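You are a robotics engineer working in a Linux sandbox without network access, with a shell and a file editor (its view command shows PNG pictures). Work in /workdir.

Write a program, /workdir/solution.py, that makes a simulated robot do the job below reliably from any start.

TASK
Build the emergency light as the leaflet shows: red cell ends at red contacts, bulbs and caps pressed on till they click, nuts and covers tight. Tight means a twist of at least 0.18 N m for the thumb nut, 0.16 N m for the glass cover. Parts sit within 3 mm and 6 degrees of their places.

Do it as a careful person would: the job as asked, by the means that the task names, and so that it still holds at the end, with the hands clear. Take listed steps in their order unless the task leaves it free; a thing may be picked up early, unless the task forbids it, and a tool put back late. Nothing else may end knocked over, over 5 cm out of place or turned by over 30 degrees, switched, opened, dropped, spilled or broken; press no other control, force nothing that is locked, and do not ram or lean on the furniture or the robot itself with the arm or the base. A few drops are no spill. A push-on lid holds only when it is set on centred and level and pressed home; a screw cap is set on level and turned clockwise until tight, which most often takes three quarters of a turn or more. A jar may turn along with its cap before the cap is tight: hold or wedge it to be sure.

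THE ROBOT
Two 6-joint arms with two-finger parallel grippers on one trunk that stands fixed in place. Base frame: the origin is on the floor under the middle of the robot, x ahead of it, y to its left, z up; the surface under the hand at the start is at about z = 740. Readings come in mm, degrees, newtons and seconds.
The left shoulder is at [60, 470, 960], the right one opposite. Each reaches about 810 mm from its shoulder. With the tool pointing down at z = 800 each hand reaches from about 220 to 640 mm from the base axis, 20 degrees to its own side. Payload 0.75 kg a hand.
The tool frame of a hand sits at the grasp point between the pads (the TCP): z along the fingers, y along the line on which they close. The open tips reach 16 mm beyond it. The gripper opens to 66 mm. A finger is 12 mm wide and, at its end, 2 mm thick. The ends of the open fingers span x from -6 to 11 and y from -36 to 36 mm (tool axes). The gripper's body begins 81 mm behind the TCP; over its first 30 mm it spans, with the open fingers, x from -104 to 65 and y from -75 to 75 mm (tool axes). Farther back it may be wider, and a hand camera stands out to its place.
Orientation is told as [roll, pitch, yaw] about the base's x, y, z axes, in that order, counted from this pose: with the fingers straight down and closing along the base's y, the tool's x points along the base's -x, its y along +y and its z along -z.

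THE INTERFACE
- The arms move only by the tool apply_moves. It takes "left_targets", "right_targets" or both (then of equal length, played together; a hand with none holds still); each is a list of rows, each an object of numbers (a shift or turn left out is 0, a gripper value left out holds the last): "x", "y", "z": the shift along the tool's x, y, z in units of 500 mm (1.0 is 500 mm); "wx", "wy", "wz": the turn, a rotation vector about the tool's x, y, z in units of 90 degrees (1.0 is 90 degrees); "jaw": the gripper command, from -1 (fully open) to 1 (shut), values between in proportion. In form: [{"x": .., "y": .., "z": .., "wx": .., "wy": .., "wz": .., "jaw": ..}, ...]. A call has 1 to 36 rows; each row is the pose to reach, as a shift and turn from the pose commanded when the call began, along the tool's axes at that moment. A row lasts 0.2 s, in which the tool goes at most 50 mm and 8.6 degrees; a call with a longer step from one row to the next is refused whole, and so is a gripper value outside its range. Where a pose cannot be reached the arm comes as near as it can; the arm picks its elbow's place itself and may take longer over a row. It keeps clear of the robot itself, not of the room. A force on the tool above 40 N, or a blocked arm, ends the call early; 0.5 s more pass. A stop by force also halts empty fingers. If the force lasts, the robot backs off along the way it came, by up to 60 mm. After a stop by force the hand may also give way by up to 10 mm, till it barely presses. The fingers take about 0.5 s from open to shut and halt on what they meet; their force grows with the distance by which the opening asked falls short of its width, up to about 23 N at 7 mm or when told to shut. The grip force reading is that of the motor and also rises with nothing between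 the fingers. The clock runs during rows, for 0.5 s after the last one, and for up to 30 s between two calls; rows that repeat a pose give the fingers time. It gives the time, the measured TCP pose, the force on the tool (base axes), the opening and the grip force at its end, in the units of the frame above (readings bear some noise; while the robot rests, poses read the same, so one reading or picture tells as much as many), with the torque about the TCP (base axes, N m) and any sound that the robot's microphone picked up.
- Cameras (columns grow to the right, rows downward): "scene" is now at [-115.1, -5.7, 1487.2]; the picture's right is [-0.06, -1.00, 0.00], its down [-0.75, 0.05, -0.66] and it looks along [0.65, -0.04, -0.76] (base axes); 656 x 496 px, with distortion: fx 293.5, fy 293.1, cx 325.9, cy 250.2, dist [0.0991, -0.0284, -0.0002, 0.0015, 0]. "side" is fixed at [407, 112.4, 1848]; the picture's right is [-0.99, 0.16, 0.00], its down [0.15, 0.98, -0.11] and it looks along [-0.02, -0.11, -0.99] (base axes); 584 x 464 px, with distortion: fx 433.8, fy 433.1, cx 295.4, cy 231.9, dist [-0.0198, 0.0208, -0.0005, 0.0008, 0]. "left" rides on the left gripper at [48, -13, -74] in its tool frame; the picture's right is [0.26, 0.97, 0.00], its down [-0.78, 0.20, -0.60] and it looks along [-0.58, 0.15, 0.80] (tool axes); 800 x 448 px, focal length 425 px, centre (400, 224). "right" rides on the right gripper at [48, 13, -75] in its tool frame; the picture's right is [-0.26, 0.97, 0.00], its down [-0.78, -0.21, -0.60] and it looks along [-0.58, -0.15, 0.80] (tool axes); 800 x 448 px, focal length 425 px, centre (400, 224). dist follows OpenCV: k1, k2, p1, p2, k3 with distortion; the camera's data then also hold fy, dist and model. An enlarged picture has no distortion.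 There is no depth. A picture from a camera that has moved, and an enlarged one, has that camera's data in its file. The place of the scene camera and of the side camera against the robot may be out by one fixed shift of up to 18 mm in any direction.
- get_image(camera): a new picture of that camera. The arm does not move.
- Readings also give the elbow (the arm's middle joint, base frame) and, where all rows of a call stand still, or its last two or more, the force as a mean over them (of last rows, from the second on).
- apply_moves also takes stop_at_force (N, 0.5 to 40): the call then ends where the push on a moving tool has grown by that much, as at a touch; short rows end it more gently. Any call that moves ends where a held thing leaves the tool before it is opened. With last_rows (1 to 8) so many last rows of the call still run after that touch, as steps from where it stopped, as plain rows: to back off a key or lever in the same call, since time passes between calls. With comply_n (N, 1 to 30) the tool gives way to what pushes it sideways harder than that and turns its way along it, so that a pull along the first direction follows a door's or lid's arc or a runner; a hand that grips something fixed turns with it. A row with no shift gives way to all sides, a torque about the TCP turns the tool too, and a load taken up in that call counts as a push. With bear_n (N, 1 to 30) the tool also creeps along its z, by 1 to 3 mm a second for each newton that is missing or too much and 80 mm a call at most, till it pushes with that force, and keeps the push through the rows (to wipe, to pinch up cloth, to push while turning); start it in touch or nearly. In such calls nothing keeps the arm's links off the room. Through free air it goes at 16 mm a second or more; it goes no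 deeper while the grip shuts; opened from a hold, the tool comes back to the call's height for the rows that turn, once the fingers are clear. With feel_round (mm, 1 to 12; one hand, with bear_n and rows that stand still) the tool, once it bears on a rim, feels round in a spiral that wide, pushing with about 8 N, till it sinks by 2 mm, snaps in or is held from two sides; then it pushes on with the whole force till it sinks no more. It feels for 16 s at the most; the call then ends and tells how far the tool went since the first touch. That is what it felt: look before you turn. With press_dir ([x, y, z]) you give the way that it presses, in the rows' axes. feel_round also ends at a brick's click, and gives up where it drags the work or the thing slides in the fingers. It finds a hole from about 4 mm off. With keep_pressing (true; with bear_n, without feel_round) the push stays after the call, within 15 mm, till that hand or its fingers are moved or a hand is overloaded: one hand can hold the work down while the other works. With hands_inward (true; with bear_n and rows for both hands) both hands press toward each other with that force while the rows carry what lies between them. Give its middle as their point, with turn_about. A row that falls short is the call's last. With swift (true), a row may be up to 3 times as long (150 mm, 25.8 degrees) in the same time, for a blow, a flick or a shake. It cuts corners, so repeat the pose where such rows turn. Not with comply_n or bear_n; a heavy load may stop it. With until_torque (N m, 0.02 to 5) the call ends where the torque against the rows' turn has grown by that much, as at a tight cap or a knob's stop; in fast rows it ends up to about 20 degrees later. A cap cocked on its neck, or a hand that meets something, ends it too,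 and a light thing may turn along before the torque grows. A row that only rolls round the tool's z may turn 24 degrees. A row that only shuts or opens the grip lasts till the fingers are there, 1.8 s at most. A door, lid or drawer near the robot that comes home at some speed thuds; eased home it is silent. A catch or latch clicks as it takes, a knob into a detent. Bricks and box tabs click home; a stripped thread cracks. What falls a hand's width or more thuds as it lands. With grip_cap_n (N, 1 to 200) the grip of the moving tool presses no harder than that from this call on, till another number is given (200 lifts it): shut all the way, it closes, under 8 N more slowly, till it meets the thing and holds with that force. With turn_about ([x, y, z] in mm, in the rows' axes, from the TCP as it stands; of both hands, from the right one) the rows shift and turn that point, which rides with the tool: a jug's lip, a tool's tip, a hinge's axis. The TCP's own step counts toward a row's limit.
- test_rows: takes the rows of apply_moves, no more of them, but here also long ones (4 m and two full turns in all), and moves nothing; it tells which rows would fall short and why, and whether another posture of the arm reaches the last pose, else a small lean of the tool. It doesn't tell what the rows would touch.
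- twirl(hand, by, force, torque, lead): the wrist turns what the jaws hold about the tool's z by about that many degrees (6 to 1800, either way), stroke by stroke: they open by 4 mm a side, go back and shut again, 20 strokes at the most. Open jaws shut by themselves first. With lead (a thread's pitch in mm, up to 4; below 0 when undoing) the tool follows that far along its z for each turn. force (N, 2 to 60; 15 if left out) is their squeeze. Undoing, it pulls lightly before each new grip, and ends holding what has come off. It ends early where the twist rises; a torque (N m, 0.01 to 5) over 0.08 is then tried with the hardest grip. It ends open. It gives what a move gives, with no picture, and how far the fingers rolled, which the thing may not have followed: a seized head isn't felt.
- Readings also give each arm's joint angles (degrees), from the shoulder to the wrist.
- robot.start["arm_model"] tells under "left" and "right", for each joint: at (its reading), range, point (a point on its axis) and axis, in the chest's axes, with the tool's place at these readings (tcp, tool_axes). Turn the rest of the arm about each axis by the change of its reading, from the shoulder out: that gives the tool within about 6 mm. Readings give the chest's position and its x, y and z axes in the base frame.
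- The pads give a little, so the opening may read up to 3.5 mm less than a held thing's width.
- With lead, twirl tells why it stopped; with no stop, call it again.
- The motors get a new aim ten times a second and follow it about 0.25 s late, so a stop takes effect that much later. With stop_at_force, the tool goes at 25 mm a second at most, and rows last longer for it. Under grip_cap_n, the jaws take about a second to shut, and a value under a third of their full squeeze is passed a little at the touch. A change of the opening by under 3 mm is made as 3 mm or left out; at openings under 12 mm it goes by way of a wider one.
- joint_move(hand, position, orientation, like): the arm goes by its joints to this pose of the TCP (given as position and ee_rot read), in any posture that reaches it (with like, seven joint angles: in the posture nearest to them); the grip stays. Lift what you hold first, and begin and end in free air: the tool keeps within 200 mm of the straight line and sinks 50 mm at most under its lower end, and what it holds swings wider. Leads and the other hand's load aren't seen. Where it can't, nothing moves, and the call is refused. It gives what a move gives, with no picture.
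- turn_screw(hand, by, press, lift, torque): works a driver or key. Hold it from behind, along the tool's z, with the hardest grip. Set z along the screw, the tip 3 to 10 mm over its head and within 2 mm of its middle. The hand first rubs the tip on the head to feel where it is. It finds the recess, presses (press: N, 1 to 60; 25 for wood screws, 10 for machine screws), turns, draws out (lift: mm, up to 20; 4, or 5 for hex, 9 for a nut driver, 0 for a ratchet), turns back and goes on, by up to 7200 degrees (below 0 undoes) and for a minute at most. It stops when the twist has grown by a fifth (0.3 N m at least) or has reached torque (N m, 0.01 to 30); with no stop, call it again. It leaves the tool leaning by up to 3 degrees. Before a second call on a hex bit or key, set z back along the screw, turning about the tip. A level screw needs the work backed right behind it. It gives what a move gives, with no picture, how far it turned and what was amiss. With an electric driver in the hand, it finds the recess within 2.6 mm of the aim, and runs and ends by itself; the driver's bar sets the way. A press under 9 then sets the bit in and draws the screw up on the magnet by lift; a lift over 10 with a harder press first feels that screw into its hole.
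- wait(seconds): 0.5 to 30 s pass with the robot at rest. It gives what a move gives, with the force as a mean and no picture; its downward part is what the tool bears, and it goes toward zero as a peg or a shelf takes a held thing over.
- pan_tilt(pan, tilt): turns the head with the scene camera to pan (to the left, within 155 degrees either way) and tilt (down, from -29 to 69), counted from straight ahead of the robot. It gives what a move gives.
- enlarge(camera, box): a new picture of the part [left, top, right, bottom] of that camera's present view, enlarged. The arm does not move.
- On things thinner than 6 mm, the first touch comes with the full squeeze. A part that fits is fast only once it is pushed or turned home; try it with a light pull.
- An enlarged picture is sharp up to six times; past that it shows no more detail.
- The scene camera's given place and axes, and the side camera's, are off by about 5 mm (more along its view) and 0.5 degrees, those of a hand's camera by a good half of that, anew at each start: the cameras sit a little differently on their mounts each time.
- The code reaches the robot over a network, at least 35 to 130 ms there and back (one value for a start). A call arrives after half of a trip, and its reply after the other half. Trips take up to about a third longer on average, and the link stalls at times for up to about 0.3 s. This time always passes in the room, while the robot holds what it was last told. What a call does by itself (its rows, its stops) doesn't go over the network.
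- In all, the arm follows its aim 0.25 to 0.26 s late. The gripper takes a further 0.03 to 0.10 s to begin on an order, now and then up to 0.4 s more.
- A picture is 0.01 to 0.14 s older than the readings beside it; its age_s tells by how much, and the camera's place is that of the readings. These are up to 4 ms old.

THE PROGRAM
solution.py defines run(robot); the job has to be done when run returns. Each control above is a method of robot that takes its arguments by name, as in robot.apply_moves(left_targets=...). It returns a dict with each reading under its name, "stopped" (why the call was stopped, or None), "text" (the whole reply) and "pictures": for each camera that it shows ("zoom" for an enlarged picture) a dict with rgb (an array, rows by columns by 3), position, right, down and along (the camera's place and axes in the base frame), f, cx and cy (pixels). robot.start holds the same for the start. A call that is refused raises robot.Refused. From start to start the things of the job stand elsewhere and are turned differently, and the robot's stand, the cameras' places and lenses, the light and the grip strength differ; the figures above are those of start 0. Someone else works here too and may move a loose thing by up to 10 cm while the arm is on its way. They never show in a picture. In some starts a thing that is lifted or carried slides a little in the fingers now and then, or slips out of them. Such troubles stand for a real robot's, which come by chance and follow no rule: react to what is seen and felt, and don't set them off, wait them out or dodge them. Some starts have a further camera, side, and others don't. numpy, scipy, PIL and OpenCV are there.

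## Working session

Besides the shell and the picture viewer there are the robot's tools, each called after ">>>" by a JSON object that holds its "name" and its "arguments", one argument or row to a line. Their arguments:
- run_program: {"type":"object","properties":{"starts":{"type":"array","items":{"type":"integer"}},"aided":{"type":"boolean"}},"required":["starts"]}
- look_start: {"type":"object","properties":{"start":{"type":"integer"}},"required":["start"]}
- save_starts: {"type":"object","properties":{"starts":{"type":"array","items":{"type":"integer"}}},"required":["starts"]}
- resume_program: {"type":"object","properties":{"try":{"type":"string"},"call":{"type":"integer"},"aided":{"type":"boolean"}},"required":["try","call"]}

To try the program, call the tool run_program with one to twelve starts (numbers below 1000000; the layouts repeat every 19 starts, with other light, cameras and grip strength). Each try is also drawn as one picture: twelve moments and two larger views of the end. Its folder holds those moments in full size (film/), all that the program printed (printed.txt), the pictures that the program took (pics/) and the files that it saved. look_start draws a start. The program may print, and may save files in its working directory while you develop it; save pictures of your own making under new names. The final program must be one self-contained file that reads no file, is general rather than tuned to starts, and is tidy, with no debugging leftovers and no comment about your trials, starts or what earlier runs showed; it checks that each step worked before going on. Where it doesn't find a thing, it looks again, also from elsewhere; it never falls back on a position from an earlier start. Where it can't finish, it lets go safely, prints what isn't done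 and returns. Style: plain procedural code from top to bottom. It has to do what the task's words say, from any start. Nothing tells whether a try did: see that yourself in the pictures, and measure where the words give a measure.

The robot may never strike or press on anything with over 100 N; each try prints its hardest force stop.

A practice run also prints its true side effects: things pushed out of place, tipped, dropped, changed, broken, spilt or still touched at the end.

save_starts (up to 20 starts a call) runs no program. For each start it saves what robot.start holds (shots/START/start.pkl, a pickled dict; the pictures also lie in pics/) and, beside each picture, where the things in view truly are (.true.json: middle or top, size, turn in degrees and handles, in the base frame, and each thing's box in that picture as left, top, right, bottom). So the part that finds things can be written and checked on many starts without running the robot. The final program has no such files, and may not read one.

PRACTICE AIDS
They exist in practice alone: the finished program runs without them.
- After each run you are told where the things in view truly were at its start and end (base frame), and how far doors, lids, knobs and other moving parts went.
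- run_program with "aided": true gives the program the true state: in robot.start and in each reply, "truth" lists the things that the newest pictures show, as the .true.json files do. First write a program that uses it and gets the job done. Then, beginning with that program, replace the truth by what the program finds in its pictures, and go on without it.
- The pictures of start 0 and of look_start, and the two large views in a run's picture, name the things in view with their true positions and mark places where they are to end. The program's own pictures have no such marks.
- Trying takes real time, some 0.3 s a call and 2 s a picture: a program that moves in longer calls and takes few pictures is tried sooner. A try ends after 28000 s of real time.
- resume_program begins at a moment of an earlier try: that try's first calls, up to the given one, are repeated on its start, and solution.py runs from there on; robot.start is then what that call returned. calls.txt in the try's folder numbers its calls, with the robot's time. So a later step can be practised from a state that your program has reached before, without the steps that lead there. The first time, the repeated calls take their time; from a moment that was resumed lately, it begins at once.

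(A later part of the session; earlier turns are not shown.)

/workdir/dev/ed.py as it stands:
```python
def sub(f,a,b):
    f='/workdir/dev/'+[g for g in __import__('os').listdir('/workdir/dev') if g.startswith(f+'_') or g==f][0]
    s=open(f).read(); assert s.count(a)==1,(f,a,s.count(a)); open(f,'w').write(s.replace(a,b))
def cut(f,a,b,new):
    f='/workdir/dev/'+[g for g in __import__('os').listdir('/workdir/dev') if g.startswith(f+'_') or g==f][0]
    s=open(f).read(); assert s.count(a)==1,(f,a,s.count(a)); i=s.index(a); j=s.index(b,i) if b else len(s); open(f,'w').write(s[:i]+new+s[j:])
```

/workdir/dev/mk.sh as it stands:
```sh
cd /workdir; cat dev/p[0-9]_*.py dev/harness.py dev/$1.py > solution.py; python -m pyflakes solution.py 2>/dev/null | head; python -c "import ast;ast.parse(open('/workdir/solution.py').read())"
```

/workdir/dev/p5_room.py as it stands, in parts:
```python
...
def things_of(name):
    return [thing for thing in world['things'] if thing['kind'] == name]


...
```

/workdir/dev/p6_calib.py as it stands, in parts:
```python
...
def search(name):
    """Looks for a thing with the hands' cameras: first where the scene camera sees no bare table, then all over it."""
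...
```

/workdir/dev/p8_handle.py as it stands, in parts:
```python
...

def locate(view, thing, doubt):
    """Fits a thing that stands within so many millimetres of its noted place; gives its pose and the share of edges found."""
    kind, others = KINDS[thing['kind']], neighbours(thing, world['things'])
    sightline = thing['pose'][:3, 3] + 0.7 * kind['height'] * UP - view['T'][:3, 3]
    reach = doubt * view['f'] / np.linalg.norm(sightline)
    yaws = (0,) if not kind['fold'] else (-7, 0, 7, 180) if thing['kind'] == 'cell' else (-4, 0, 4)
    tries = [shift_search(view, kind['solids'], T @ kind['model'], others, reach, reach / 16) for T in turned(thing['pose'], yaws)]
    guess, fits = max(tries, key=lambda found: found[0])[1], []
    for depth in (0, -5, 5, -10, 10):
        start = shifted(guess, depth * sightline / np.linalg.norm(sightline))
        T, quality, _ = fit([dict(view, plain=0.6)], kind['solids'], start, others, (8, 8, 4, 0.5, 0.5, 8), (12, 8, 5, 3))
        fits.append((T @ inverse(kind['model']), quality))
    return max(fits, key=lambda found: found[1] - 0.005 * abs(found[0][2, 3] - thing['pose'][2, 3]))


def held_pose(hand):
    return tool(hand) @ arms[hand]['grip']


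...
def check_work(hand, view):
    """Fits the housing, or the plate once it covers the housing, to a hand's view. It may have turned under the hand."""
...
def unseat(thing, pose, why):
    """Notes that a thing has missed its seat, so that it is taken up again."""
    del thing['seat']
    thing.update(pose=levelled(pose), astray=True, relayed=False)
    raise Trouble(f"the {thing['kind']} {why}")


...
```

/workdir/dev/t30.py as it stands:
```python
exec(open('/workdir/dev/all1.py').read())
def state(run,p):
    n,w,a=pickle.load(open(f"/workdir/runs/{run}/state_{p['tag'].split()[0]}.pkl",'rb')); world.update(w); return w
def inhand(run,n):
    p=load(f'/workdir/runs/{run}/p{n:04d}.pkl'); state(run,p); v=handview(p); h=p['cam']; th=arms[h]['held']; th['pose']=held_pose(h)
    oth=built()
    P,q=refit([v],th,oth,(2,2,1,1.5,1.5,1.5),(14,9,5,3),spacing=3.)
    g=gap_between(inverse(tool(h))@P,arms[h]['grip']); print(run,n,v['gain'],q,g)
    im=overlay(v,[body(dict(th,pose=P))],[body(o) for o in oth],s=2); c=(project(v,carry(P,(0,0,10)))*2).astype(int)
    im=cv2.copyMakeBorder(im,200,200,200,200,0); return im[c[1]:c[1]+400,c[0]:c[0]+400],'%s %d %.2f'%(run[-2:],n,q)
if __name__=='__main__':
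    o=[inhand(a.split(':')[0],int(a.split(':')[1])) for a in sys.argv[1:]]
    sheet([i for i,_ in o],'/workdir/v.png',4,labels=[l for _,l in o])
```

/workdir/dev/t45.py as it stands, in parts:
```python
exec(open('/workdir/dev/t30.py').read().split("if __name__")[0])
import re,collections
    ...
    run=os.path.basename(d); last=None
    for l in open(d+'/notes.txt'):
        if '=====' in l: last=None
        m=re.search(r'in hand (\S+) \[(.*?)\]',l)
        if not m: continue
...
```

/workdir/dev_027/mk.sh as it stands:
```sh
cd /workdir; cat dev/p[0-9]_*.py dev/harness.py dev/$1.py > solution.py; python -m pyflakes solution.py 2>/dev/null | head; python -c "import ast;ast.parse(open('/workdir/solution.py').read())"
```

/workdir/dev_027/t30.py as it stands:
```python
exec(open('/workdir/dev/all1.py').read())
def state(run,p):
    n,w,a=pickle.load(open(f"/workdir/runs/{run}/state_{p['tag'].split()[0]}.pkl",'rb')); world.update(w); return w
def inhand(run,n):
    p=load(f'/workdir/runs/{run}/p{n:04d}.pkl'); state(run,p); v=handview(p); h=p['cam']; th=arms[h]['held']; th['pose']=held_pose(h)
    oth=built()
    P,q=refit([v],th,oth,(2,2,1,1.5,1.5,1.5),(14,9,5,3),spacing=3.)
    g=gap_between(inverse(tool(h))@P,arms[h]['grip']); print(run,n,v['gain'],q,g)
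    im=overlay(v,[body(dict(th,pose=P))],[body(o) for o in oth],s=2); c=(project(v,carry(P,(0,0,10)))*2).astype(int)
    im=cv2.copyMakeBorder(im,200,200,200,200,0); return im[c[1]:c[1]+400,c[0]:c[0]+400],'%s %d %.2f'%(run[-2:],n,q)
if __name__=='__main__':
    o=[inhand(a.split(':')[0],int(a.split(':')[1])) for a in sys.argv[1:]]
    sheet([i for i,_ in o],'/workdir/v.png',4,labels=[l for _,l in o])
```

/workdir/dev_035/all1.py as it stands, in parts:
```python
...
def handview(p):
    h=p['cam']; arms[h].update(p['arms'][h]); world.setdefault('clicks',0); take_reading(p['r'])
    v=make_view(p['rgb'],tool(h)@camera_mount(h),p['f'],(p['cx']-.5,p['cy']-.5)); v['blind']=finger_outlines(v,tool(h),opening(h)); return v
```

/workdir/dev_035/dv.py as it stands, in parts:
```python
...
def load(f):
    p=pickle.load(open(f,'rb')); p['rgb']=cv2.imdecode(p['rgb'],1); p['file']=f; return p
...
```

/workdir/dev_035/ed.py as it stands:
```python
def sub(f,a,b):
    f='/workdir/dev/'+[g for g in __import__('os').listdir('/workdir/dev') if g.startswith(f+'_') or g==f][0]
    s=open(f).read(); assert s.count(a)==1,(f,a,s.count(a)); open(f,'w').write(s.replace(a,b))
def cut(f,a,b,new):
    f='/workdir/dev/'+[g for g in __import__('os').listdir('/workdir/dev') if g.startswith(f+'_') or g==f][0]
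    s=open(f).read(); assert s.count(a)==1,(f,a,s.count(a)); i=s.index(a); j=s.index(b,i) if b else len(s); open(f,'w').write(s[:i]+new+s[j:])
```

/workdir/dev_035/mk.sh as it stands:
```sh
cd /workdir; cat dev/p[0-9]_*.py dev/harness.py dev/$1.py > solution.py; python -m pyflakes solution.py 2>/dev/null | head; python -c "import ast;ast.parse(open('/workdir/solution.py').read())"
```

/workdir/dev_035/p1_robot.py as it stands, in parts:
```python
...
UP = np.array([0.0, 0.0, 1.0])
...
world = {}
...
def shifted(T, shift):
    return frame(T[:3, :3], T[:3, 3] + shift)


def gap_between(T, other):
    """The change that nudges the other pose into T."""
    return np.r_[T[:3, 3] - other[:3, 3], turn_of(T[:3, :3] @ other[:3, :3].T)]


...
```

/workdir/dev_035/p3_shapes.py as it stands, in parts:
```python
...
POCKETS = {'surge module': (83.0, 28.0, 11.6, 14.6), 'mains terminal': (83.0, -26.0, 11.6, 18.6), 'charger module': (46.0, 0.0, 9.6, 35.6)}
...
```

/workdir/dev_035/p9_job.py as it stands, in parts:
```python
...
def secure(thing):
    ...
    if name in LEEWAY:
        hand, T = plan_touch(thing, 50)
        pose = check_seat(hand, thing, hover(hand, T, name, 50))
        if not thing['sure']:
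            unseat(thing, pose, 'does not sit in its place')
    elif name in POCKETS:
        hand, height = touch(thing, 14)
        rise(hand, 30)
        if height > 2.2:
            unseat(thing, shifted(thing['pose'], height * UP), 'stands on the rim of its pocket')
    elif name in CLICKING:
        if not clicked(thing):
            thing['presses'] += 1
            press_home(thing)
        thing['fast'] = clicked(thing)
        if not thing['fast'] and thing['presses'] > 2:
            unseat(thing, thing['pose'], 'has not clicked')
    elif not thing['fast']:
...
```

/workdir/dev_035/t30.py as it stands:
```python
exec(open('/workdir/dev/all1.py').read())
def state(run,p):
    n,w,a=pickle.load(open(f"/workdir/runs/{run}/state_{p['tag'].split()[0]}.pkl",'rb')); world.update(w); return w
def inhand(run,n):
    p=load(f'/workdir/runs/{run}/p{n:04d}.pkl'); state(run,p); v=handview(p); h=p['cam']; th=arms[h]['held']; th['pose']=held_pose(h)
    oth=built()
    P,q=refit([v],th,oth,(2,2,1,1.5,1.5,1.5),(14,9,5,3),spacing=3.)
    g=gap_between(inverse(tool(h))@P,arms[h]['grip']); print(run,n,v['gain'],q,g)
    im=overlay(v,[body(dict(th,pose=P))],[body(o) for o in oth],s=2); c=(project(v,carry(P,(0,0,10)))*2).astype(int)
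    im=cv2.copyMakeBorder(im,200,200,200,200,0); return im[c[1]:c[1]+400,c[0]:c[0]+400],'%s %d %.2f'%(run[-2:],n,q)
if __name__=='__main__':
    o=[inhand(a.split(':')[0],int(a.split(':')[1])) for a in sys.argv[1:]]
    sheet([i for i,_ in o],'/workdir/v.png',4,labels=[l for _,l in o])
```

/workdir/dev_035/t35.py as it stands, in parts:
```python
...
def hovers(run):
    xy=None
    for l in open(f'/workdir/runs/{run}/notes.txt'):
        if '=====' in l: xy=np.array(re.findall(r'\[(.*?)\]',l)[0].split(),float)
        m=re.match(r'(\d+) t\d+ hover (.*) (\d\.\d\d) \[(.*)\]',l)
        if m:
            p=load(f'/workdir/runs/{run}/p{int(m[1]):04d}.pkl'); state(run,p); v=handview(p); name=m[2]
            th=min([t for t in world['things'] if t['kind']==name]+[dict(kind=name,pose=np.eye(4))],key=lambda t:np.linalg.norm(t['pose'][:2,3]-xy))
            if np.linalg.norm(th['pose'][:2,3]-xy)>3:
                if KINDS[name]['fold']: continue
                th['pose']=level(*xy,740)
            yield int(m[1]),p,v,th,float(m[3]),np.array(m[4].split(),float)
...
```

```bash
cd /workdir && export OMP_NUM_THREADS=1; cat > dev/t46.py <<'E'
exec(open('/workdir/dev/t30.py').read().split("if __name__")[0])
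import re,collections
def note(*a): pass
R=collections.defaultdict(list)
for d in sys.argv[1:]:
    run=os.path.basename(d); lines=open(d+'/notes.txt').read().split('\n')
    for i,l in enumerate(lines):
        if '=====' in l: xy=np.array(re.findall(r'\[(.*?)\]',l)[0].split(),float); goal=np.array(re.findall(r'\[(.*?)\]',l)[1].split(),float); name=l.split('===== ')[1].split(' left')[0].split(' right')[0]
        m=re.match(r'(\d+) t\d+ hover (.*) (\d\.\d\d) \[(.*)\]',l)
        if m and float(m[3])>.5:
            ih=next((x for x in lines[i+1:i+4] if 'in hand' in x),None)
            if not ih: continue
            true=float(m[4].split()[2])-float(re.search(r'\[(.*?)\]',ih)[1].split()[2])
            p=load(f'{d}/p{int(m[1]):04d}.pkl'); state(run,p); v=handview(p); world['things']=p['things']
            thing=min(things_of(m[2]),key=lambda t:np.linalg.norm(t['pose'][:2,3]-xy)); view=v; doubt=18
            src=open('/workdir/dev/p8_handle.py').read(); src=src[src.index('def locate'):src.index('def held_pose')].replace('return max(fits','return fits\n    (fits').replace('def locate','def loc2'); exec(src.rsplit('\n    (fits',1)[0])
            R[m[2]].append((true,[(q,P[2,3]-thing['pose'][2,3]) for P,q in loc2(v,thing,18)],thing['pose'][2,3]-740))
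        if ' touch ' in l and name in POCKETS:
            w=next(x for x in lines[i::-1] if ' work ' in x); p=load(f'{d}/p{int(w.split()[0]):04d}.pkl'); state(run,p); v=handview(p); world['things']=p['things']
            check_work(p['cam'],v); th=things_of(name)[0]; P,q=locate(v,th,6); print(run[-2:],name[:6],'%.2f'%q,gap_between(P,th['pose']).round(1),re.findall(r'\[(.*?)\]',l)[0].split()[2])
pickle.dump(R,open(f'/tmp/h{os.path.basename(sys.argv[1])}.pkl','wb'))
E
(python dev/t46.py runs/035_start{21,23,26,29} > /tmp/a.txt &  python dev/t46.py runs/035_start{31,32,33,43} > /tmp/b.txt; wait); cat /tmp/a.txt /tmp/b.txt | sort -k2,2; python - <<'E'
import pickle,numpy as np,glob,collections
R=collections.defaultdict(list)
for f in glob.glob('/tmp/h035*.pkl'):
    for k,v in pickle.load(open(f,'rb')).items(): R[k]+=v
for k,v in R.items():
    o=[]
    for pen in (lambda z:.005*abs(z),lambda z:.02*abs(z),lambda z:.005*z*z,lambda z:.01*z*z):
        e=np.array([max(f,key=lambda x:x[0]-pen(x[1]))[1]-t for t,f,_ in v]); q=min(max(f,key=lambda x:x[0]-pen(x[1]))[0] for t,f,_ in v); o.append('%.1f/%.1f q%.2f'%(e.std(),abs(e).max(),q))
    t=np.array([x[0] for x in v]); print(k[:9].ljust(9),len(v),'true %.1f..%.1f'%(t.min(),t.max()),' | '.join(o))
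E
```

```text
21 charge 0.88 [ 0.4 -0.4  0.   0.  -0.  -0. ] 1.5
23 charge 0.92 [ 0.  -0.5  0.2 -0.   0.   0.4] 0.5
26 charge 0.77 [ 0.3 -2.5 -8.6  0.  -0.  -0.1] -3.9
29 charge 0.78 [ 0.4 -0.   0.4  0.  -0.   0.7] 1.2
31 charge 0.90 [ 2.9 -1.1  0.4 -0.   0.   0.1] 0.3
32 charge 0.91 [ 3.1  0.  -4.5 -0.   0.   0. ] 0.4
33 charge 0.89 [ 3.1  0.6 -4.6 -0.   0.   0.3] 0.1
21 mains  0.97 [-0.5 -0.2  0.9  0.  -0.  -0.4] 0.8
23 mains  0.96 [-0.4  0.4  1.6  0.1  0.   0.2] 0.1
26 mains  0.91 [-0.1 -0.3  1.2  0.  -0.   0.1] 0.7
29 mains  0.92 [ 0.5 -0.1  0.3 -0.   0.  -0.4] 0.4
31 mains  0.93 [ 0.3 -0.4  0.2  0.   0.   0.2] 0.4
32 mains  0.95 [-0.1 -0.7  1.7 -0.   0.  -0.6] -0.4
33 mains  0.91 [-0.7 -0.6  1.9  0.   0.   0. ] -0.3
21 surge  0.90 [ 0.1  0.1  1.   0.  -0.  -0.3] 0.7
23 surge  0.91 [ 0.2  1.2  0.8 -0.   0.  -0.9] 0.4
26 surge  0.89 [ 0.2  0.3  0.9  0.  -0.  -0.4] 0.4
29 surge  0.88 [-0.3  1.   3.3  0.  -0.  -0.2] 0.6
31 surge  0.89 [ 0.  -0.5  0.5  0.  -0.   0.1] 0.5
32 surge  0.89 [ 0.1 -1.1  1.4  0.   0.  -0.5] -0.1
33 surge  0.83 [-0.2 -0.4  0.3  0.  -0.  -0.2] 0.6
cell      31 true -4.5..3.7 1.4/2.7 q0.83 | 1.4/2.9 q0.83 | 1.4/2.7 q0.79 | 1.9/4.3 q0.74
surge mod 7 true -4.5..2.4 1.1/2.4 q0.84 | 2.1/4.5 q0.79 | 2.1/4.5 q0.79 | 2.2/4.5 q0.79
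mains ter 7 true -0.3..2.0 0.7/1.5 q0.88 | 0.6/1.5 q0.88 | 0.5/0.9 q0.87 | 0.7/1.3 q0.87
charger m 7 true -0.7..1.0 0.5/0.9 q0.92 | 0.5/0.9 q0.92 | 0.5/0.9 q0.92 | 0.5/0.9 q0.92
front pla 7 true 0.4..3.0 0.2/0.3 q0.85 | 0.2/0.3 q0.85 | 0.2/0.3 q0.85 | 0.2/0.3 q0.85
thumb nut 17 true -0.4..1.0 2.7/9.8 q0.70 | 0.8/2.4 q0.68 | 0.8/2.4 q0.68 | 0.8/2.4 q0.68
green cap 10 true -1.2..1.8 1.0/2.5 q0.86 | 0.9/2.5 q0.86 | 1.0/2.5 q0.86 | 0.6/1.2 q0.83
red cap   9 true -5.9..2.5 2.3/5.8 q0.87 | 2.3/5.8 q0.87 | 2.3/5.8 q0.87 | 2.3/5.8 q0.87
bulb      21 true -2.4..1.8 0.9/2.0 q0.81 | 0.9/2.0 q0.81 | 0.9/2.0 q0.81 | 0.9/2.0 q0.81
reflector 21 true -1.2..2.1 2.4/6.4 q0.77 | 0.6/1.4 q0.76 | 0.7/1.9 q0.76 | 0.6/1.4 q0.76
glass cov 29 true -1.0..2.4 0.7/3.1 q0.82 | 0.6/2.4 q0.80 | 0.7/3.1 q0.82 | 0.6/2.4 q0.80
```

```bash
cd /workdir && python - <<'E'
exec(open('/workdir/dev/ed.py').read())
sub('p8',"found[1] - 0.005 * abs(found[0][2, 3]","found[1] - 0.018 * abs(found[0][2, 3]")
sub('p9','''        if height > 2.2:
            unseat(thing, shifted(thing['pose'], height * UP), 'stands on the rim of its pocket')''','''        if not -2 < height < 2.2:
            unseat(thing, shifted(thing['pose'], max(height, 0) * UP), 'does not stand in its pocket')''')
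E
sh dev/mk.sh full
```

```text
(no output)
```

>>> {"name": "run_program", "arguments": {
  "starts": [34,35,36,37,38,41,42,44,45,46,47,48]
}}

```text
start 34: the program ran to its end; ended at 1489 s after 1021 calls; force stops 1, the hardest at 40 N; side effects: none; picture: runs/036_start34/film.png
truly, at the start (base frame, mm): emergency light housing middle [510.0, 126.0, 770.0], turned -93.0 degrees; battery cell middle [423.0, 472.0, 749.0], turned 174.0 degrees; battery cell middle [623.0, 454.0, 754.0], turned -2.0 degrees; battery cell middle [622.0, 412.0, 754.0], turned -2.0 degrees; battery cell middle [558.0, 339.0, 749.0], turned -91.0 degrees; charger module middle [591.0, 588.0, 754.0], turned -18.0 degrees; mains terminal middle [393.0, 381.0, 749.0], turned 112.0 degrees; surge module middle [380.0, 566.0, 752.0], turned 165.0 degrees; front plate middle [352.0, 154.0, 765.0], turned -93.0 degrees; spot reflector middle [500.0, -168.0, 757.0], turned 120.0 degrees; spot reflector middle [389.0, -195.0, 757.0], turned 69.0 degrees; thumb nut middle [314.0, 375.0, 752.0], turned -105.0 degrees; spot bulb middle [328.0, -40.0, 753.0], turned -69.0 degrees; glass cover middle [452.0, -85.0, 760.0], turned -102.0 degrees; thumb nut middle [348.0, 445.0, 752.0], turned 120.0 degrees; spot bulb middle [375.0, -114.0, 753.0], turned -53.0 degrees
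truly, at the end (base frame, mm): emergency light housing middle [497.0, 217.0, 770.0], turned -110.0 degrees; battery cell middle [516.0, 266.0, 761.0], turned 160.0 degrees; battery cell middle [527.0, 297.0, 761.0], turned -20.0 degrees; battery cell middle [493.0, 204.0, 761.0], turned 160.0 degrees; battery cell middle [505.0, 235.0, 761.0], turned -20.0 degrees; charger module middle [482.0, 173.0, 766.0], turned -110.0 degrees; mains terminal middle [444.0, 148.0, 761.0], turned 70.0 degrees; surge module middle [495.0, 129.0, 764.0], turned 70.0 degrees; front plate middle [497.0, 218.0, 797.0], turned -110.0 degrees; spot reflector middle [476.0, 160.0, 805.0], turned 156.0 degrees; spot reflector middle [518.0, 276.0, 805.0], turned 125.0 degrees; thumb nut middle [453.0, 95.0, 800.0], turned 165.0 degrees; spot bulb middle [519.0, 276.0, 801.0], turned -29.0 degrees; glass cover middle [519.0, 276.0, 808.0], turned 141.0 degrees; thumb nut middle [542.0, 339.0, 800.0], turned 82.0 degrees; spot bulb middle [475.0, 160.0, 801.0], turned -24.0 degrees
Trying again: the charger module does not stand in its pocket.
Trying again: something has slipped out of the right hand.
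Trying again: the glass cover is not where it was.
The emergency light is built.

start 35: the program ran to its end; ended at 1317 s after 867 calls; force stops 0; side effects: none; picture: runs/036_start35/film.png
truly, at the start (base frame, mm): emergency light housing middle [475.0, 100.0, 770.0], turned -90.0 degrees; battery cell middle [408.0, 541.0, 749.0], turned 180.0 degrees; battery cell middle [511.0, 396.0, 754.0], turned -27.0 degrees; battery cell middle [492.0, 359.0, 754.0], turned -27.0 degrees; battery cell middle [363.0, 339.0, 749.0], turned 164.0 degrees; charger module middle [377.0, 270.0, 754.0], turned 98.0 degrees; mains terminal middle [358.0, 486.0, 749.0], turned 59.0 degrees; surge module middle [584.0, 161.0, 752.0], turned -137.0 degrees; front plate middle [304.0, 91.0, 765.0], turned -89.0 degrees; spot reflector middle [263.0, -171.0, 757.0], turned -19.0 degrees; spot reflector middle [582.0, -118.0, 757.0], turned 104.0 degrees; thumb nut middle [247.0, 296.0, 752.0], turned -92.0 degrees; spot bulb middle [405.0, -119.0, 753.0], turned 11.0 degrees; glass cover middle [476.0, -176.0, 760.0], turned 22.0 degrees; thumb nut middle [264.0, 366.0, 752.0], turned -65.0 degrees; spot bulb middle [340.0, -99.0, 753.0], turned -158.0 degrees
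truly, at the end (base frame, mm): emergency light housing middle [412.0, 154.0, 770.0], turned -95.0 degrees; battery cell middle [417.0, 207.0, 761.0], turned 175.0 degrees; battery cell middle [414.0, 174.0, 761.0], turned -5.0 degrees; battery cell middle [420.0, 240.0, 761.0], turned -5.0 degrees; battery cell middle [411.0, 141.0, 761.0], turned 174.0 degrees; charger module middle [408.0, 108.0, 766.0], turned 85.0 degrees; mains terminal middle [378.0, 74.0, 761.0], turned 85.0 degrees; surge module middle [432.0, 69.0, 764.0], turned -95.0 degrees; front plate middle [412.0, 155.0, 797.0], turned -95.0 degrees; spot reflector middle [418.0, 217.0, 805.0], turned -69.0 degrees; spot reflector middle [406.0, 92.0, 805.0], turned 129.0 degrees; thumb nut middle [424.0, 284.0, 800.0], turned -158.0 degrees; spot bulb middle [418.0, 217.0, 801.0], turned 51.0 degrees; glass cover middle [418.0, 217.0, 808.0], turned 109.0 degrees; thumb nut middle [399.0, 25.0, 800.0], turned -103.0 degrees; spot bulb middle [406.0, 93.0, 801.0], turned -149.0 degrees
The emergency light is built.

start 36: the program ran to its end; ended at 1382 s after 810 calls; force stops 0; side effects: none; picture: runs/036_start36/film.png
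truly, at the start (base frame, mm): emergency light housing middle [456.0, 77.0, 770.0], turned -92.0 degrees; battery cell middle [368.0, 457.0, 749.0], turned 26.0 degrees; battery cell middle [475.0, 382.0, 754.0], turned 3.0 degrees; battery cell middle [477.0, 340.0, 754.0], turned 3.0 degrees; battery cell middle [625.0, 192.0, 749.0], turned 94.0 degrees; charger module middle [413.0, 360.0, 754.0], turned 8.0 degrees; mains terminal middle [615.0, 463.0, 749.0], turned -147.0 degrees; surge module middle [361.0, 579.0, 752.0], turned 0.0 degrees; front plate middle [298.0, 156.0, 765.0], turned -90.0 degrees; spot reflector middle [474.0, -167.0, 757.0], turned -88.0 degrees; spot reflector middle [398.0, -181.0, 757.0], turned 1.0 degrees; thumb nut middle [315.0, 342.0, 752.0], turned 154.0 degrees; spot bulb middle [354.0, -47.0, 753.0], turned -75.0 degrees; glass cover middle [575.0, -15.0, 760.0], turned -59.0 degrees; thumb nut middle [256.0, 436.0, 752.0], turned 161.0 degrees; spot bulb middle [593.0, -126.0, 753.0], turned 9.0 degrees
truly, at the end (base frame, mm): emergency light housing middle [427.0, 97.0, 770.0], turned -99.0 degrees; battery cell middle [440.0, 181.0, 761.0], turned -9.0 degrees; battery cell middle [430.0, 117.0, 761.0], turned -9.0 degrees; battery cell middle [425.0, 84.0, 761.0], turned 171.0 degrees; battery cell middle [434.0, 149.0, 761.0], turned 171.0 degrees; charger module middle [420.0, 51.0, 766.0], turned 81.0 degrees; mains terminal middle [388.0, 18.0, 761.0], turned -99.0 degrees; surge module middle [441.0, 10.0, 764.0], turned 81.0 degrees; front plate middle [428.0, 96.0, 797.0], turned -99.0 degrees; spot reflector middle [419.0, 35.0, 805.0], turned -74.0 degrees; spot reflector middle [437.0, 157.0, 805.0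], turned 37.0 degrees; thumb nut middle [447.0, 225.0, 800.0], turned 131.0 degrees; spot bulb middle [418.0, 35.0, 801.0], turned -69.0 degrees; glass cover middle [418.0, 35.0, 808.0], turned 120.0 degrees; thumb nut middle [406.0, -32.0, 800.0], turned 41.0 degrees; spot bulb middle [438.0, 157.0, 801.0], turned 60.0 degrees
The emergency light is built.

start 37: the program ran to its end; ended at 1231 s after 758 calls; force stops 0; side effects: none; picture: runs/036_start37/film.png
truly, at the start (base frame, mm): emergency light housing middle [416.0, 54.0, 770.0], turned -90.0 degrees; battery cell middle [545.0, 459.0, 749.0], turned 68.0 degrees; battery cell middle [362.0, 373.0, 754.0], turned 7.0 degrees; battery cell middle [367.0, 331.0, 754.0], turned 7.0 degrees; battery cell middle [500.0, 269.0, 749.0], turned -3.0 degrees; charger module middle [418.0, 572.0, 754.0], turned -123.0 degrees; mains terminal middle [255.0, 505.0, 749.0], turned -12.0 degrees; surge module middle [572.0, 292.0, 752.0], turned -92.0 degrees; front plate middle [244.0, 114.0, 765.0], turned -87.0 degrees; spot reflector middle [531.0, 128.0, 757.0], turned -38.0 degrees; spot reflector middle [444.0, -235.0, 757.0], turned 27.0 degrees; thumb nut middle [296.0, 298.0, 752.0], turned -19.0 degrees; spot bulb middle [340.0, -135.0, 753.0], turned -73.0 degrees; glass cover middle [477.0, -155.0, 760.0], turned 109.0 degrees; thumb nut middle [220.0, 381.0, 752.0], turned -62.0 degrees; spot bulb middle [396.0, -159.0, 753.0], turned 90.0 degrees
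truly, at the end (base frame, mm): emergency light housing middle [392.0, 89.0, 770.0], turned -98.0 degrees; battery cell middle [399.0, 141.0, 761.0], turned 172.0 degrees; battery cell middle [405.0, 174.0, 761.0], turned -8.0 degrees; battery cell middle [389.0, 77.0, 761.0], turned 172.0 degrees; battery cell middle [394.0, 109.0, 761.0], turned -8.0 degrees; charger module middle [385.0, 43.0, 766.0], turned -98.0 degrees; mains terminal middle [354.0, 11.0, 761.0], turned 81.0 degrees; surge module middle [408.0, 3.0, 764.0], turned -98.0 degrees; front plate middle [392.0, 91.0, 797.0], turned -98.0 degrees; spot reflector middle [383.0, 30.0, 805.0], turned -62.0 degrees; spot reflector middle [401.0, 151.0, 805.0], turned 78.0 degrees; thumb nut middle [411.0, 218.0, 800.0], turned 58.0 degrees; spot bulb middle [383.0, 29.0, 801.0], turned -68.0 degrees; glass cover middle [401.0, 152.0, 808.0], turned -40.0 degrees; thumb nut middle [373.0, -39.0, 800.0], turned -146.0 degrees; spot bulb middle [401.0, 152.0, 801.0], turned 127.0 degrees
Trying again: the thumb nut is not where it was.
The emergency light is built.

start 38: the program ran to its end; ended at 1466 s after 576 calls; force stops 0; side effects: none; picture: runs/036_start38/film.png
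truly, at the start (base frame, mm): emergency light housing middle [493.0, -6.0, 770.0], turned -102.0 degrees; battery cell middle [331.0, 426.0, 749.0], turned 174.0 degrees; battery cell middle [500.0, 296.0, 754.0], turned 0.0 degrees; battery cell middle [500.0, 254.0, 754.0], turned 0.0 degrees; battery cell middle [341.0, 189.0, 749.0], turned -2.0 degrees; charger module middle [246.0, 323.0, 754.0], turned -158.0 degrees; mains terminal middle [286.0, 251.0, 749.0], turned -81.0 degrees; surge module middle [566.0, 391.0, 752.0], turned 28.0 degrees; front plate middle [280.0, -9.0, 765.0], turned -88.0 degrees; spot reflector middle [345.0, -327.0, 757.0], turned -176.0 degrees; spot reflector middle [535.0, -324.0, 757.0], turned 98.0 degrees; thumb nut middle [269.0, 176.0, 752.0], turned 88.0 degrees; spot bulb middle [363.0, -193.0, 753.0], turned -20.0 degrees; glass cover middle [487.0, -219.0, 760.0], turned -73.0 degrees; thumb nut middle [325.0, 338.0, 752.0], turned 99.0 degrees; spot bulb middle [269.0, -227.0, 753.0], turned -85.0 degrees
truly, at the end (base frame, mm): emergency light housing middle [444.0, 42.0, 770.0], turned -101.0 degrees; battery cell middle [454.0, 94.0, 761.0], turned 169.0 degrees; battery cell middle [448.0, 61.0, 761.0], turned -11.0 degrees; battery cell middle [262.0, 698.0, 754.0], turned 26.0 degrees; battery cell middle [460.0, 126.0, 761.0], turned -11.0 degrees; charger module middle [246.0, 323.0, 754.0], turned -158.0 degrees; mains terminal middle [286.0, 251.0, 749.0], turned -81.0 degrees; surge module middle [566.0, 391.0, 752.0], turned 28.0 degrees; front plate middle [280.0, -9.0, 765.0], turned -88.0 degrees; spot reflector middle [345.0, -327.0, 757.0], turned -176.0 degrees; spot reflector middle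 [535.0, -324.0, 757.0], turned 98.0 degrees; thumb nut middle [269.0, 176.0, 752.0], turned 88.0 degrees; spot bulb middle [363.0, -193.0, 753.0], turned -20.0 degrees; glass cover middle [487.0, -219.0, 760.0], turned -73.0 degrees; thumb nut middle [325.0, 338.0, 752.0], turned 99.0 degrees; spot bulb middle [269.0, -227.0, 753.0], turned -85.0 degrees
Trying again: the left hand has no proper hold of the cell.
Trying again: something has slipped out of the left hand.
Trying again: the left hand has no proper hold of the cell.
Trying again: no cell is in sight.
Trying again: no cell is in sight.
Trying again: no cell is in sight.
Trying again: no cell is in sight.
Stopped: no cell is in sight. Not done: cell, surge module, mains terminal, charger module, front plate, thumb nut, green cap, red cap, bulb, reflector, glass cover.

start 41: the program ran to its end; ended at 921 s after 548 calls; force stops 0; side effects: none; picture: runs/036_start41/film.png
truly, at the start (base frame, mm): emergency light housing middle [425.0, -50.0, 770.0], turned -90.0 degrees; battery cell middle [367.0, 320.0, 749.0], turned -97.0 degrees; battery cell middle [218.0, 149.0, 749.0], turned 12.0 degrees; battery cell middle [465.0, 244.0, 754.0], turned 2.0 degrees; battery cell middle [467.0, 202.0, 754.0], turned 2.0 degrees; charger module middle [541.0, -23.0, 754.0], turned 92.0 degrees; mains terminal middle [523.0, 19.0, 749.0], turned -78.0 degrees; surge module middle [538.0, 221.0, 752.0], turned 27.0 degrees; front plate middle [273.0, -37.0, 765.0], turned -95.0 degrees; spot reflector middle [556.0, -118.0, 757.0], turned -171.0 degrees; spot reflector middle [318.0, -410.0, 757.0], turned 74.0 degrees; thumb nut middle [321.0, 152.0, 752.0], turned 75.0 degrees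; spot bulb middle [369.0, -235.0, 753.0], turned -12.0 degrees; glass cover middle [529.0, -292.0, 760.0], turned -25.0 degrees; thumb nut middle [260.0, 206.0, 752.0], turned 104.0 degrees; spot bulb middle [444.0, -269.0, 753.0], turned -88.0 degrees
truly, at the end (base frame, mm): emergency light housing middle [408.0, 20.0, 770.0], turned -94.0 degrees; battery cell middle [411.0, 72.0, 761.0], turned 176.0 degrees; battery cell middle [408.0, 7.0, 761.0], turned 176.0 degrees; battery cell middle [409.0, 40.0, 761.0], turned -4.0 degrees; battery cell middle [413.0, 105.0, 761.0], turned -4.0 degrees; charger module middle [405.0, -27.0, 766.0], turned 86.0 degrees; mains terminal middle [377.0, -61.0, 761.0], turned -94.0 degrees; surge module middle [431.0, -65.0, 764.0], turned 86.0 degrees; front plate middle [410.0, 19.0, 797.0], turned -94.0 degrees; spot reflector middle [556.0, -118.0, 757.0], turned -171.0 degrees; spot reflector middle [318.0, -410.0, 757.0], turned 74.0 degrees; thumb nut middle [383.0, -77.0, 800.0], turned 4.0 degrees; spot bulb middle [369.0, -235.0, 753.0], turned -12.0 degrees; glass cover middle [529.0, -292.0, 760.0], turned -25.0 degrees; thumb nut middle [417.0, 149.0, 800.0], turned -71.0 degrees; spot bulb middle [444.0, -269.0, 753.0], turned -88.0 degrees
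Trying again: the surge module does not stand in its pocket.
Trying again: the right hand has no proper hold of the thumb nut.
Trying again: the right hand has no proper hold of the thumb nut.
Trying again: the right hand has no proper hold of the thumb nut.
Trying again: the right hand has no proper hold of the thumb nut.
Trying again: the right hand has no proper hold of the thumb nut.
Trying again: the right hand has no proper hold of the thumb nut.
Trying again: the right hand has no proper hold of the thumb nut.
Stopped: the right hand has no proper hold of the thumb nut. Not done: thumb nut, green cap, red cap, bulb, reflector, glass cover.

start 42: the program ran to its end; ended at 1330 s after 819 calls; force stops 0; side effects: none; picture: runs/036_start42/film.png
truly, at the start (base frame, mm): emergency light housing middle [484.0, 87.0, 770.0], turned -88.0 degrees; battery cell middle [427.0, 463.0, 749.0], turned -94.0 degrees; battery cell middle [490.0, 357.0, 754.0], turned 7.0 degrees; battery cell middle [496.0, 315.0, 754.0], turned 7.0 degrees; battery cell middle [414.0, 281.0, 749.0], turned -75.0 degrees; charger module middle [532.0, 511.0, 754.0], turned 62.0 degrees; mains terminal middle [272.0, 443.0, 749.0], turned 51.0 degrees; surge module middle [349.0, 407.0, 752.0], turned -66.0 degrees; front plate middle [311.0, 109.0, 765.0], turned -93.0 degrees; spot reflector middle [472.0, -110.0, 757.0], turned -166.0 degrees; spot reflector middle [255.0, -263.0, 757.0], turned -136.0 degrees; thumb nut middle [401.0, 385.0, 752.0], turned 14.0 degrees; spot bulb middle [359.0, -74.0, 753.0], turned -134.0 degrees; glass cover middle [566.0, -127.0, 760.0], turned -69.0 degrees; thumb nut middle [330.0, 317.0, 752.0], turned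 -95.0 degrees; spot bulb middle [383.0, -139.0, 753.0], turned -139.0 degrees
truly, at the end (base frame, mm): emergency light housing middle [444.0, 116.0, 770.0], turned -86.0 degrees; battery cell middle [440.0, 169.0, 761.0], turned -176.0 degrees; battery cell middle [444.0, 136.0, 761.0], turned 4.0 degrees; battery cell middle [445.0, 103.0, 761.0], turned -176.0 degrees; battery cell middle [438.0, 203.0, 761.0], turned 4.0 degrees; charger module middle [447.0, 70.0, 766.0], turned 94.0 degrees; mains terminal middle [424.0, 31.0, 761.0], turned -86.0 degrees; surge module middle [478.0, 35.0, 764.0], turned 94.0 degrees; front plate middle [444.0, 117.0, 797.0], turned -86.0 degrees; spot reflector middle [448.0, 56.0, 805.0], turned -162.0 degrees; spot reflector middle [439.0, 179.0, 805.0], turned -102.0 degrees; thumb nut middle [436.0, 246.0, 800.0], turned -31.0 degrees; spot bulb middle [440.0, 179.0, 801.0], turned -117.0 degrees; glass cover middle [448.0, 55.0, 808.0], turned 169.0 degrees; thumb nut middle [453.0, -13.0, 800.0], turned -154.0 degrees; spot bulb middle [448.0, 55.0, 801.0], turned 179.0 degrees
Trying again: something has slipped out of the left hand.
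The emergency light is built.

start 44: the program ran to its end; ended at 1349 s after 857 calls; force stops 0; side effects: none; picture: runs/036_start44/film.png
truly, at the start (base frame, mm): emergency light housing middle [516.0, 120.0, 770.0], turned -89.0 degrees; battery cell middle [560.0, 438.0, 754.0], turned -9.0 degrees; battery cell middle [741.0, 378.0, 749.0], turned -79.0 degrees; battery cell middle [547.0, 355.0, 754.0], turned -9.0 degrees; battery cell middle [631.0, 295.0, 749.0], turned 100.0 degrees; charger module middle [423.0, 375.0, 754.0], turned 22.0 degrees; mains terminal middle [301.0, 533.0, 749.0], turned -155.0 degrees; surge module middle [551.0, 573.0, 752.0], turned -119.0 degrees; front plate middle [334.0, 134.0, 765.0], turned -86.0 degrees; spot reflector middle [545.0, -233.0, 757.0], turned 93.0 degrees; spot reflector middle [438.0, -292.0, 757.0], turned 148.0 degrees; thumb nut middle [479.0, 325.0, 752.0], turned -108.0 degrees; spot bulb middle [350.0, -53.0, 753.0], turned 176.0 degrees; glass cover middle [599.0, -128.0, 760.0], turned -175.0 degrees; thumb nut middle [365.0, 388.0, 752.0], turned -111.0 degrees; spot bulb middle [466.0, -135.0, 753.0], turned 14.0 degrees
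truly, at the end (base frame, mm): emergency light housing middle [447.0, 196.0, 770.0], turned -101.0 degrees; battery cell middle [451.0, 215.0, 761.0], turned -11.0 degrees; battery cell middle [445.0, 182.0, 761.0], turned 169.0 degrees; battery cell middle [464.0, 279.0, 761.0], turned -11.0 degrees; battery cell middle [457.0, 247.0, 761.0], turned 169.0 degrees; charger module middle [438.0, 150.0, 766.0], turned 79.0 degrees; mains terminal middle [405.0, 119.0, 761.0], turned -101.0 degrees; surge module middle [458.0, 108.0, 764.0], turned -101.0 degrees; front plate middle [446.0, 197.0, 797.0], turned -101.0 degrees; spot reflector middle [435.0, 135.0, 805.0], turned 131.0 degrees; spot reflector middle [458.0, 257.0, 805.0], turned -154.0 degrees; thumb nut middle [472.0, 323.0, 800.0], turned -123.0 degrees; spot bulb middle [458.0, 257.0, 801.0], turned -136.0 degrees; glass cover middle [434.0, 136.0, 808.0], turned -118.0 degrees; thumb nut middle [421.0, 68.0, 800.0], turned 25.0 degrees; spot bulb middle [434.0, 136.0, 801.0], turned 47.0 degrees
Trying again: the thumb nut is not where it was.
The emergency light is built.

start 45: the program ran to its end; ended at 2266 s after 1058 calls; force stops 0; side effects: none; picture: runs/036_start45/film.png
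truly, at the start (base frame, mm): emergency light housing middle [439.0, 115.0, 770.0], turned -80.0 degrees; battery cell middle [383.0, 486.0, 749.0], turned 79.0 degrees; battery cell middle [388.0, 380.0, 749.0], turned 105.0 degrees; battery cell middle [531.0, 362.0, 749.0], turned -120.0 degrees; battery cell middle [450.0, 312.0, 754.0], turned 0.0 degrees; charger module middle [314.0, 473.0, 754.0], turned 87.0 degrees; mains terminal middle [244.0, 537.0, 749.0], turned -79.0 degrees; surge module middle [232.0, 354.0, 752.0], turned 179.0 degrees; front plate middle [252.0, 98.0, 765.0], turned -88.0 degrees; spot reflector middle [481.0, -94.0, 757.0], turned -135.0 degrees; spot reflector middle [205.0, -243.0, 757.0], turned -159.0 degrees; thumb nut middle [334.0, 335.0, 752.0], turned 61.0 degrees; spot bulb middle [411.0, -80.0, 753.0], turned -157.0 degrees; glass cover middle [563.0, -142.0, 760.0], turned -80.0 degrees; thumb nut middle [282.0, 340.0, 752.0], turned -34.0 degrees; spot bulb middle [298.0, -103.0, 753.0], turned -96.0 degrees
truly, at the end (base frame, mm): emergency light housing middle [400.0, 147.0, 770.0], turned -86.0 degrees; battery cell middle [397.0, 168.0, 761.0], turned 4.0 degrees; battery cell middle [395.0, 200.0, 761.0], turned -176.0 degrees; battery cell middle [400.0, 134.0, 761.0], turned -176.0 degrees; battery cell middle [394.0, 233.0, 761.0], turned 4.0 degrees; charger module middle [403.0, 101.0, 766.0], turned 94.0 degrees; mains terminal middle [380.0, 63.0, 761.0], turned -86.0 degrees; surge module middle [434.0, 67.0, 764.0], turned 94.0 degrees; front plate middle [401.0, 147.0, 797.0], turned -86.0 degrees; spot reflector middle [481.0, -94.0, 757.0], turned -135.0 degrees; spot reflector middle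 [205.0, -243.0, 757.0], turned -159.0 degrees; thumb nut middle [390.0, 277.0, 800.0], turned 47.0 degrees; spot bulb middle [411.0, -80.0, 753.0], turned -157.0 degrees; glass cover middle [563.0, -142.0, 760.0], turned -80.0 degrees; thumb nut middle [409.0, 18.0, 800.0], turned -99.0 degrees; spot bulb middle [298.0, -103.0, 753.0], turned -96.0 degrees
Trying again: the green cap has not clicked.
Trying again: the green cap is not where it was.
Trying again: no green cap is in sight.
Trying again: no green cap is in sight.
Trying again: no green cap is in sight.
Trying again: no green cap is in sight.
Trying again: no green cap is in sight.
Stopped: no green cap is in sight. Not done: green cap, red cap, bulb, reflector, glass cover.

start 46: the program ran to its end; ended at 1303 s after 798 calls; force stops 0; side effects: none; picture: runs/036_start46/film.png
truly, at the start (base frame, mm): emergency light housing middle [464.0, -24.0, 770.0], turned -94.0 degrees; battery cell middle [510.0, 416.0, 749.0], turned -20.0 degrees; battery cell middle [580.0, 340.0, 749.0], turned -28.0 degrees; battery cell middle [637.0, 232.0, 749.0], turned 108.0 degrees; battery cell middle [428.0, 224.0, 754.0], turned 1.0 degrees; charger module middle [311.0, 425.0, 754.0], turned -29.0 degrees; mains terminal middle [519.0, 176.0, 749.0], turned 86.0 degrees; surge module middle [358.0, 220.0, 752.0], turned 65.0 degrees; front plate middle [265.0, 0.0, 765.0], turned -90.0 degrees; spot reflector middle [544.0, -260.0, 757.0], turned 77.0 degrees; spot reflector middle [372.0, -226.0, 757.0], turned -20.0 degrees; thumb nut middle [370.0, 154.0, 752.0], turned -72.0 degrees; spot bulb middle [298.0, -232.0, 753.0], turned -111.0 degrees; glass cover middle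 [458.0, -226.0, 760.0], turned -129.0 degrees; thumb nut middle [307.0, 242.0, 752.0], turned -130.0 degrees; spot bulb middle [332.0, -360.0, 753.0], turned -9.0 degrees
truly, at the end (base frame, mm): emergency light housing middle [389.0, 51.0, 770.0], turned -106.0 degrees; battery cell middle [395.0, 70.0, 761.0], turned -16.0 degrees; battery cell middle [412.0, 134.0, 761.0], turned -16.0 degrees; battery cell middle [386.0, 38.0, 761.0], turned 164.0 degrees; battery cell middle [404.0, 102.0, 761.0], turned 164.0 degrees; charger module middle [377.0, 7.0, 766.0], turned 74.0 degrees; mains terminal middle [342.0, -22.0, 761.0], turned 74.0 degrees; surge module middle [394.0, -36.0, 764.0], turned -106.0 degrees; front plate middle [390.0, 51.0, 797.0], turned -105.0 degrees; spot reflector middle [406.0, 110.0, 805.0], turned 76.0 degrees; spot reflector middle [373.0, -9.0, 805.0], turned 11.0 degrees; thumb nut middle [354.0, -74.0, 800.0], turned -75.0 degrees; spot bulb middle [373.0, -9.0, 801.0], turned -97.0 degrees; glass cover middle [373.0, -9.0, 808.0], turned 74.0 degrees; thumb nut middle [424.0, 177.0, 800.0], turned 71.0 degrees; spot bulb middle [406.0, 110.0, 801.0], turned -129.0 degrees
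Trying again: the reflector is not where it was.
The emergency light is built.

start 47: the program ran to its end; ended at 1380 s after 830 calls; force stops 0; side effects: none; picture: runs/036_start47/film.png
truly, at the start (base frame, mm): emergency light housing middle [514.0, 32.0, 770.0], turned -92.0 degrees; battery cell middle [641.0, 353.0, 749.0], turned 125.0 degrees; battery cell middle [527.0, 395.0, 754.0], turned -14.0 degrees; battery cell middle [517.0, 354.0, 754.0], turned -14.0 degrees; battery cell middle [610.0, 210.0, 749.0], turned -14.0 degrees; charger module middle [409.0, 339.0, 754.0], turned 36.0 degrees; mains terminal middle [613.0, 265.0, 749.0], turned -89.0 degrees; surge module middle [492.0, 220.0, 752.0], turned 156.0 degrees; front plate middle [340.0, 30.0, 765.0], turned -99.0 degrees; spot reflector middle [533.0, -351.0, 757.0], turned 9.0 degrees; spot reflector middle [717.0, -234.0, 757.0], turned -14.0 degrees; thumb nut middle [381.0, 234.0, 752.0], turned -75.0 degrees; spot bulb middle [569.0, -174.0, 753.0], turned 99.0 degrees; glass cover middle [648.0, -115.0, 760.0], turned -107.0 degrees; thumb nut middle [289.0, 276.0, 752.0], turned -70.0 degrees; spot bulb middle [450.0, -230.0, 753.0], turned -1.0 degrees
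truly, at the end (base frame, mm): emergency light housing middle [487.0, -164.0, 770.0], turned -77.0 degrees; battery cell middle [476.0, -112.0, 761.0], turned -167.0 degrees; battery cell middle [468.0, -79.0, 761.0], turned 13.0 degrees; battery cell middle [490.0, -176.0, 761.0], turned -167.0 degrees; battery cell middle [483.0, -144.0, 761.0], turned 13.0 degrees; charger module middle [498.0, -208.0, 766.0], turned 103.0 degrees; mains terminal middle [480.0, -250.0, 761.0], turned 103.0 degrees; surge module middle [533.0, -238.0, 764.0], turned 103.0 degrees; front plate middle [488.0, -163.0, 797.0], turned -77.0 degrees; spot reflector middle [502.0, -223.0, 805.0], turned 66.0 degrees; spot reflector middle [473.0, -103.0, 805.0], turned -78.0 degrees; thumb nut middle [516.0, -290.0, 800.0], turned 93.0 degrees; spot bulb middle [474.0, -102.0, 801.0], turned 51.0 degrees; glass cover middle [474.0, -102.0, 808.0], turned 174.0 degrees; thumb nut middle [458.0, -37.0, 800.0], turned -145.0 degrees; spot bulb middle [501.0, -223.0, 801.0], turned 12.0 degrees
Trying again: the surge module is not where it was.
The emergency light is built.

start 48: the program ran to its end; ended at 1413 s after 841 calls; force stops 0; side effects: none; picture: runs/036_start48/film.png
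truly, at the start (base frame, mm): emergency light housing middle [522.0, 56.0, 770.0], turned 92.0 degrees; battery cell middle [473.0, 385.0, 754.0], turned 5.0 degrees; battery cell middle [572.0, 405.0, 749.0], turned 161.0 degrees; battery cell middle [574.0, 306.0, 749.0], turned -64.0 degrees; battery cell middle [484.0, 260.0, 754.0], turned 5.0 degrees; charger module middle [515.0, 526.0, 754.0], turned 157.0 degrees; mains terminal middle [430.0, 471.0, 749.0], turned 161.0 degrees; surge module middle [375.0, 200.0, 752.0], turned -157.0 degrees; front plate middle [296.0, 14.0, 765.0], turned -84.0 degrees; spot reflector middle [276.0, -324.0, 757.0], turned 118.0 degrees; spot reflector middle [512.0, -306.0, 757.0], turned -91.0 degrees; thumb nut middle [321.0, 254.0, 752.0], turned -105.0 degrees; spot bulb middle [507.0, -133.0, 753.0], turned -122.0 degrees; glass cover middle [575.0, -138.0, 760.0], turned -174.0 degrees; thumb nut middle [380.0, 369.0, 752.0], turned 160.0 degrees; spot bulb middle [420.0, -258.0, 753.0], turned 2.0 degrees
truly, at the end (base frame, mm): emergency light housing middle [422.0, 101.0, 770.0], turned 89.0 degrees; battery cell middle [421.0, 48.0, 761.0], turned -1.0 degrees; battery cell middle [422.0, 81.0, 761.0], turned 179.0 degrees; battery cell middle [423.0, 114.0, 761.0], turned -1.0 degrees; battery cell middle [421.0, 15.0, 761.0], turned 179.0 degrees; charger module middle [423.0, 147.0, 766.0], turned -91.0 degrees; mains terminal middle [450.0, 183.0, 761.0], turned 89.0 degrees; surge module middle [396.0, 184.0, 764.0], turned -91.0 degrees; front plate middle [422.0, 101.0, 797.0], turned 88.0 degrees; spot reflector middle [423.0, 162.0, 805.0], turned 173.0 degrees; spot reflector middle [420.0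, 38.0, 805.0], turned -68.0 degrees; thumb nut middle [419.0, -29.0, 800.0], turned -169.0 degrees; spot bulb middle [420.0, 39.0, 801.0], turned -110.0 degrees; glass cover middle [423.0, 163.0, 808.0], turned 70.0 degrees; thumb nut middle [425.0, 231.0, 800.0], turned 121.0 degrees; spot bulb middle [423.0, 163.0, 801.0], turned 75.0 degrees
Trying again: the hands find no way to bring a charger module to its place.
The emergency light is built.
```

```bash
cd /workdir && awk '$1>=100 && $1<=200' runs/036_start38/notes.txt | cut -c1-170 | grep -v "survey\|route\|work 0.[7-9]" | head -50
```

```text
101 t196 in 0 [-1.4 -0.0 16.3 0.2 0.4 0.0] [0.5 -0.5 -0.5 0.1 -0.0 0.0] [-3.7 5.2 8.3]
105 t200 seen cell 0.96 [-0.7 -0.3 1.1 0.0 0.0 0.3]
105 t200 ===== cell left  2.41 0.00 [340.9 188.8] [462.7 125.6] [40.3 49.7 67.9 -0.0 63.6 29.9]
108 t204 hover cell 0.97 [2.8 0.5 -3.0 0.0 0.1 -0.5]
112 t209 closed 16.80 18 [-0.5 0.2 -0.9 -0.0 0.1 -0.4] 24.80
114 t210 in hand 0.98 [0.0 -0.3 -0.2 0.0 0.0 -0.3] 16.80 4 0.00 0
123 t220 in 0 [2.0 -0.8 20.0 -0.2 -0.2 -0.2] [-0.6 0.9 -0.4 -0.1 0.1 0.2] [5.8 -4.7 7.7]
127 t224 seen cell 0.97 [-0.6 0.0 -1.2 -0.0 -0.0 0.1]
127 t224 ===== cell left  14.53 16.00 [503.2 255.0] [444.0 28.6] [52.6 52.5 63.6 -13.5 53.8 49.5]
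131 t261 hover cell 0.87 [-2.6 -2.9 0.7 0.0 0.1 -0.2]
136 t266 closed 32.40 18 [0.9 -1.0 2.1 -0.3 -0.3 0.0] 23.80
136 t266 TROUBLE the left hand has no proper hold of the cell
139 t270 TROUBLE something has slipped out of the left hand
144 t277 ===== cell left  3.50 8.00 [493.8 244.0] [444.0 28.6] [50.9 56.2 55.2 -6.0 63.9 -136.8]
146 t287 hover cell 0.97 [-0.8 -1.5 1.9 0.0 0.0 0.8]
152 t293 closed 25.20 18 [1.0 -0.1 0.2 -0.3 -0.2 -0.2] 24.80
152 t293 TROUBLE the left hand has no proper hold of the cell
161 t311 search [280.0 0.0 740.0] 18
163 t316 search [280.0 0.0 740.0] 18
165 t321 search [460.0 0.0 740.0] 18
167 t327 search [460.0 0.0 740.0] 18
170 t336 search [280.0 -190.0 740.0] 18
172 t341 search [280.0 -190.0 740.0] 18
175 t351 search [460.0 190.0 740.0] 18
177 t357 search [460.0 190.0 740.0] 18
179 t363 search [280.0 380.0 740.0] 18
181 t369 search [280.0 380.0 740.0] 18
183 t375 search [280.0 190.0 740.0] 18
185 t379 search [280.0 190.0 740.0] 18
188 t389 search [460.0 -190.0 740.0] 18
190 t395 search [460.0 -190.0 740.0] 18
192 t403 search [640.0 -380.0 740.0] 18
194 t409 search [640.0 -380.0 740.0] 18
196 t414 search [280.0 -380.0 740.0] 18
198 t421 search [280.0 -380.0 740.0] 18
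```

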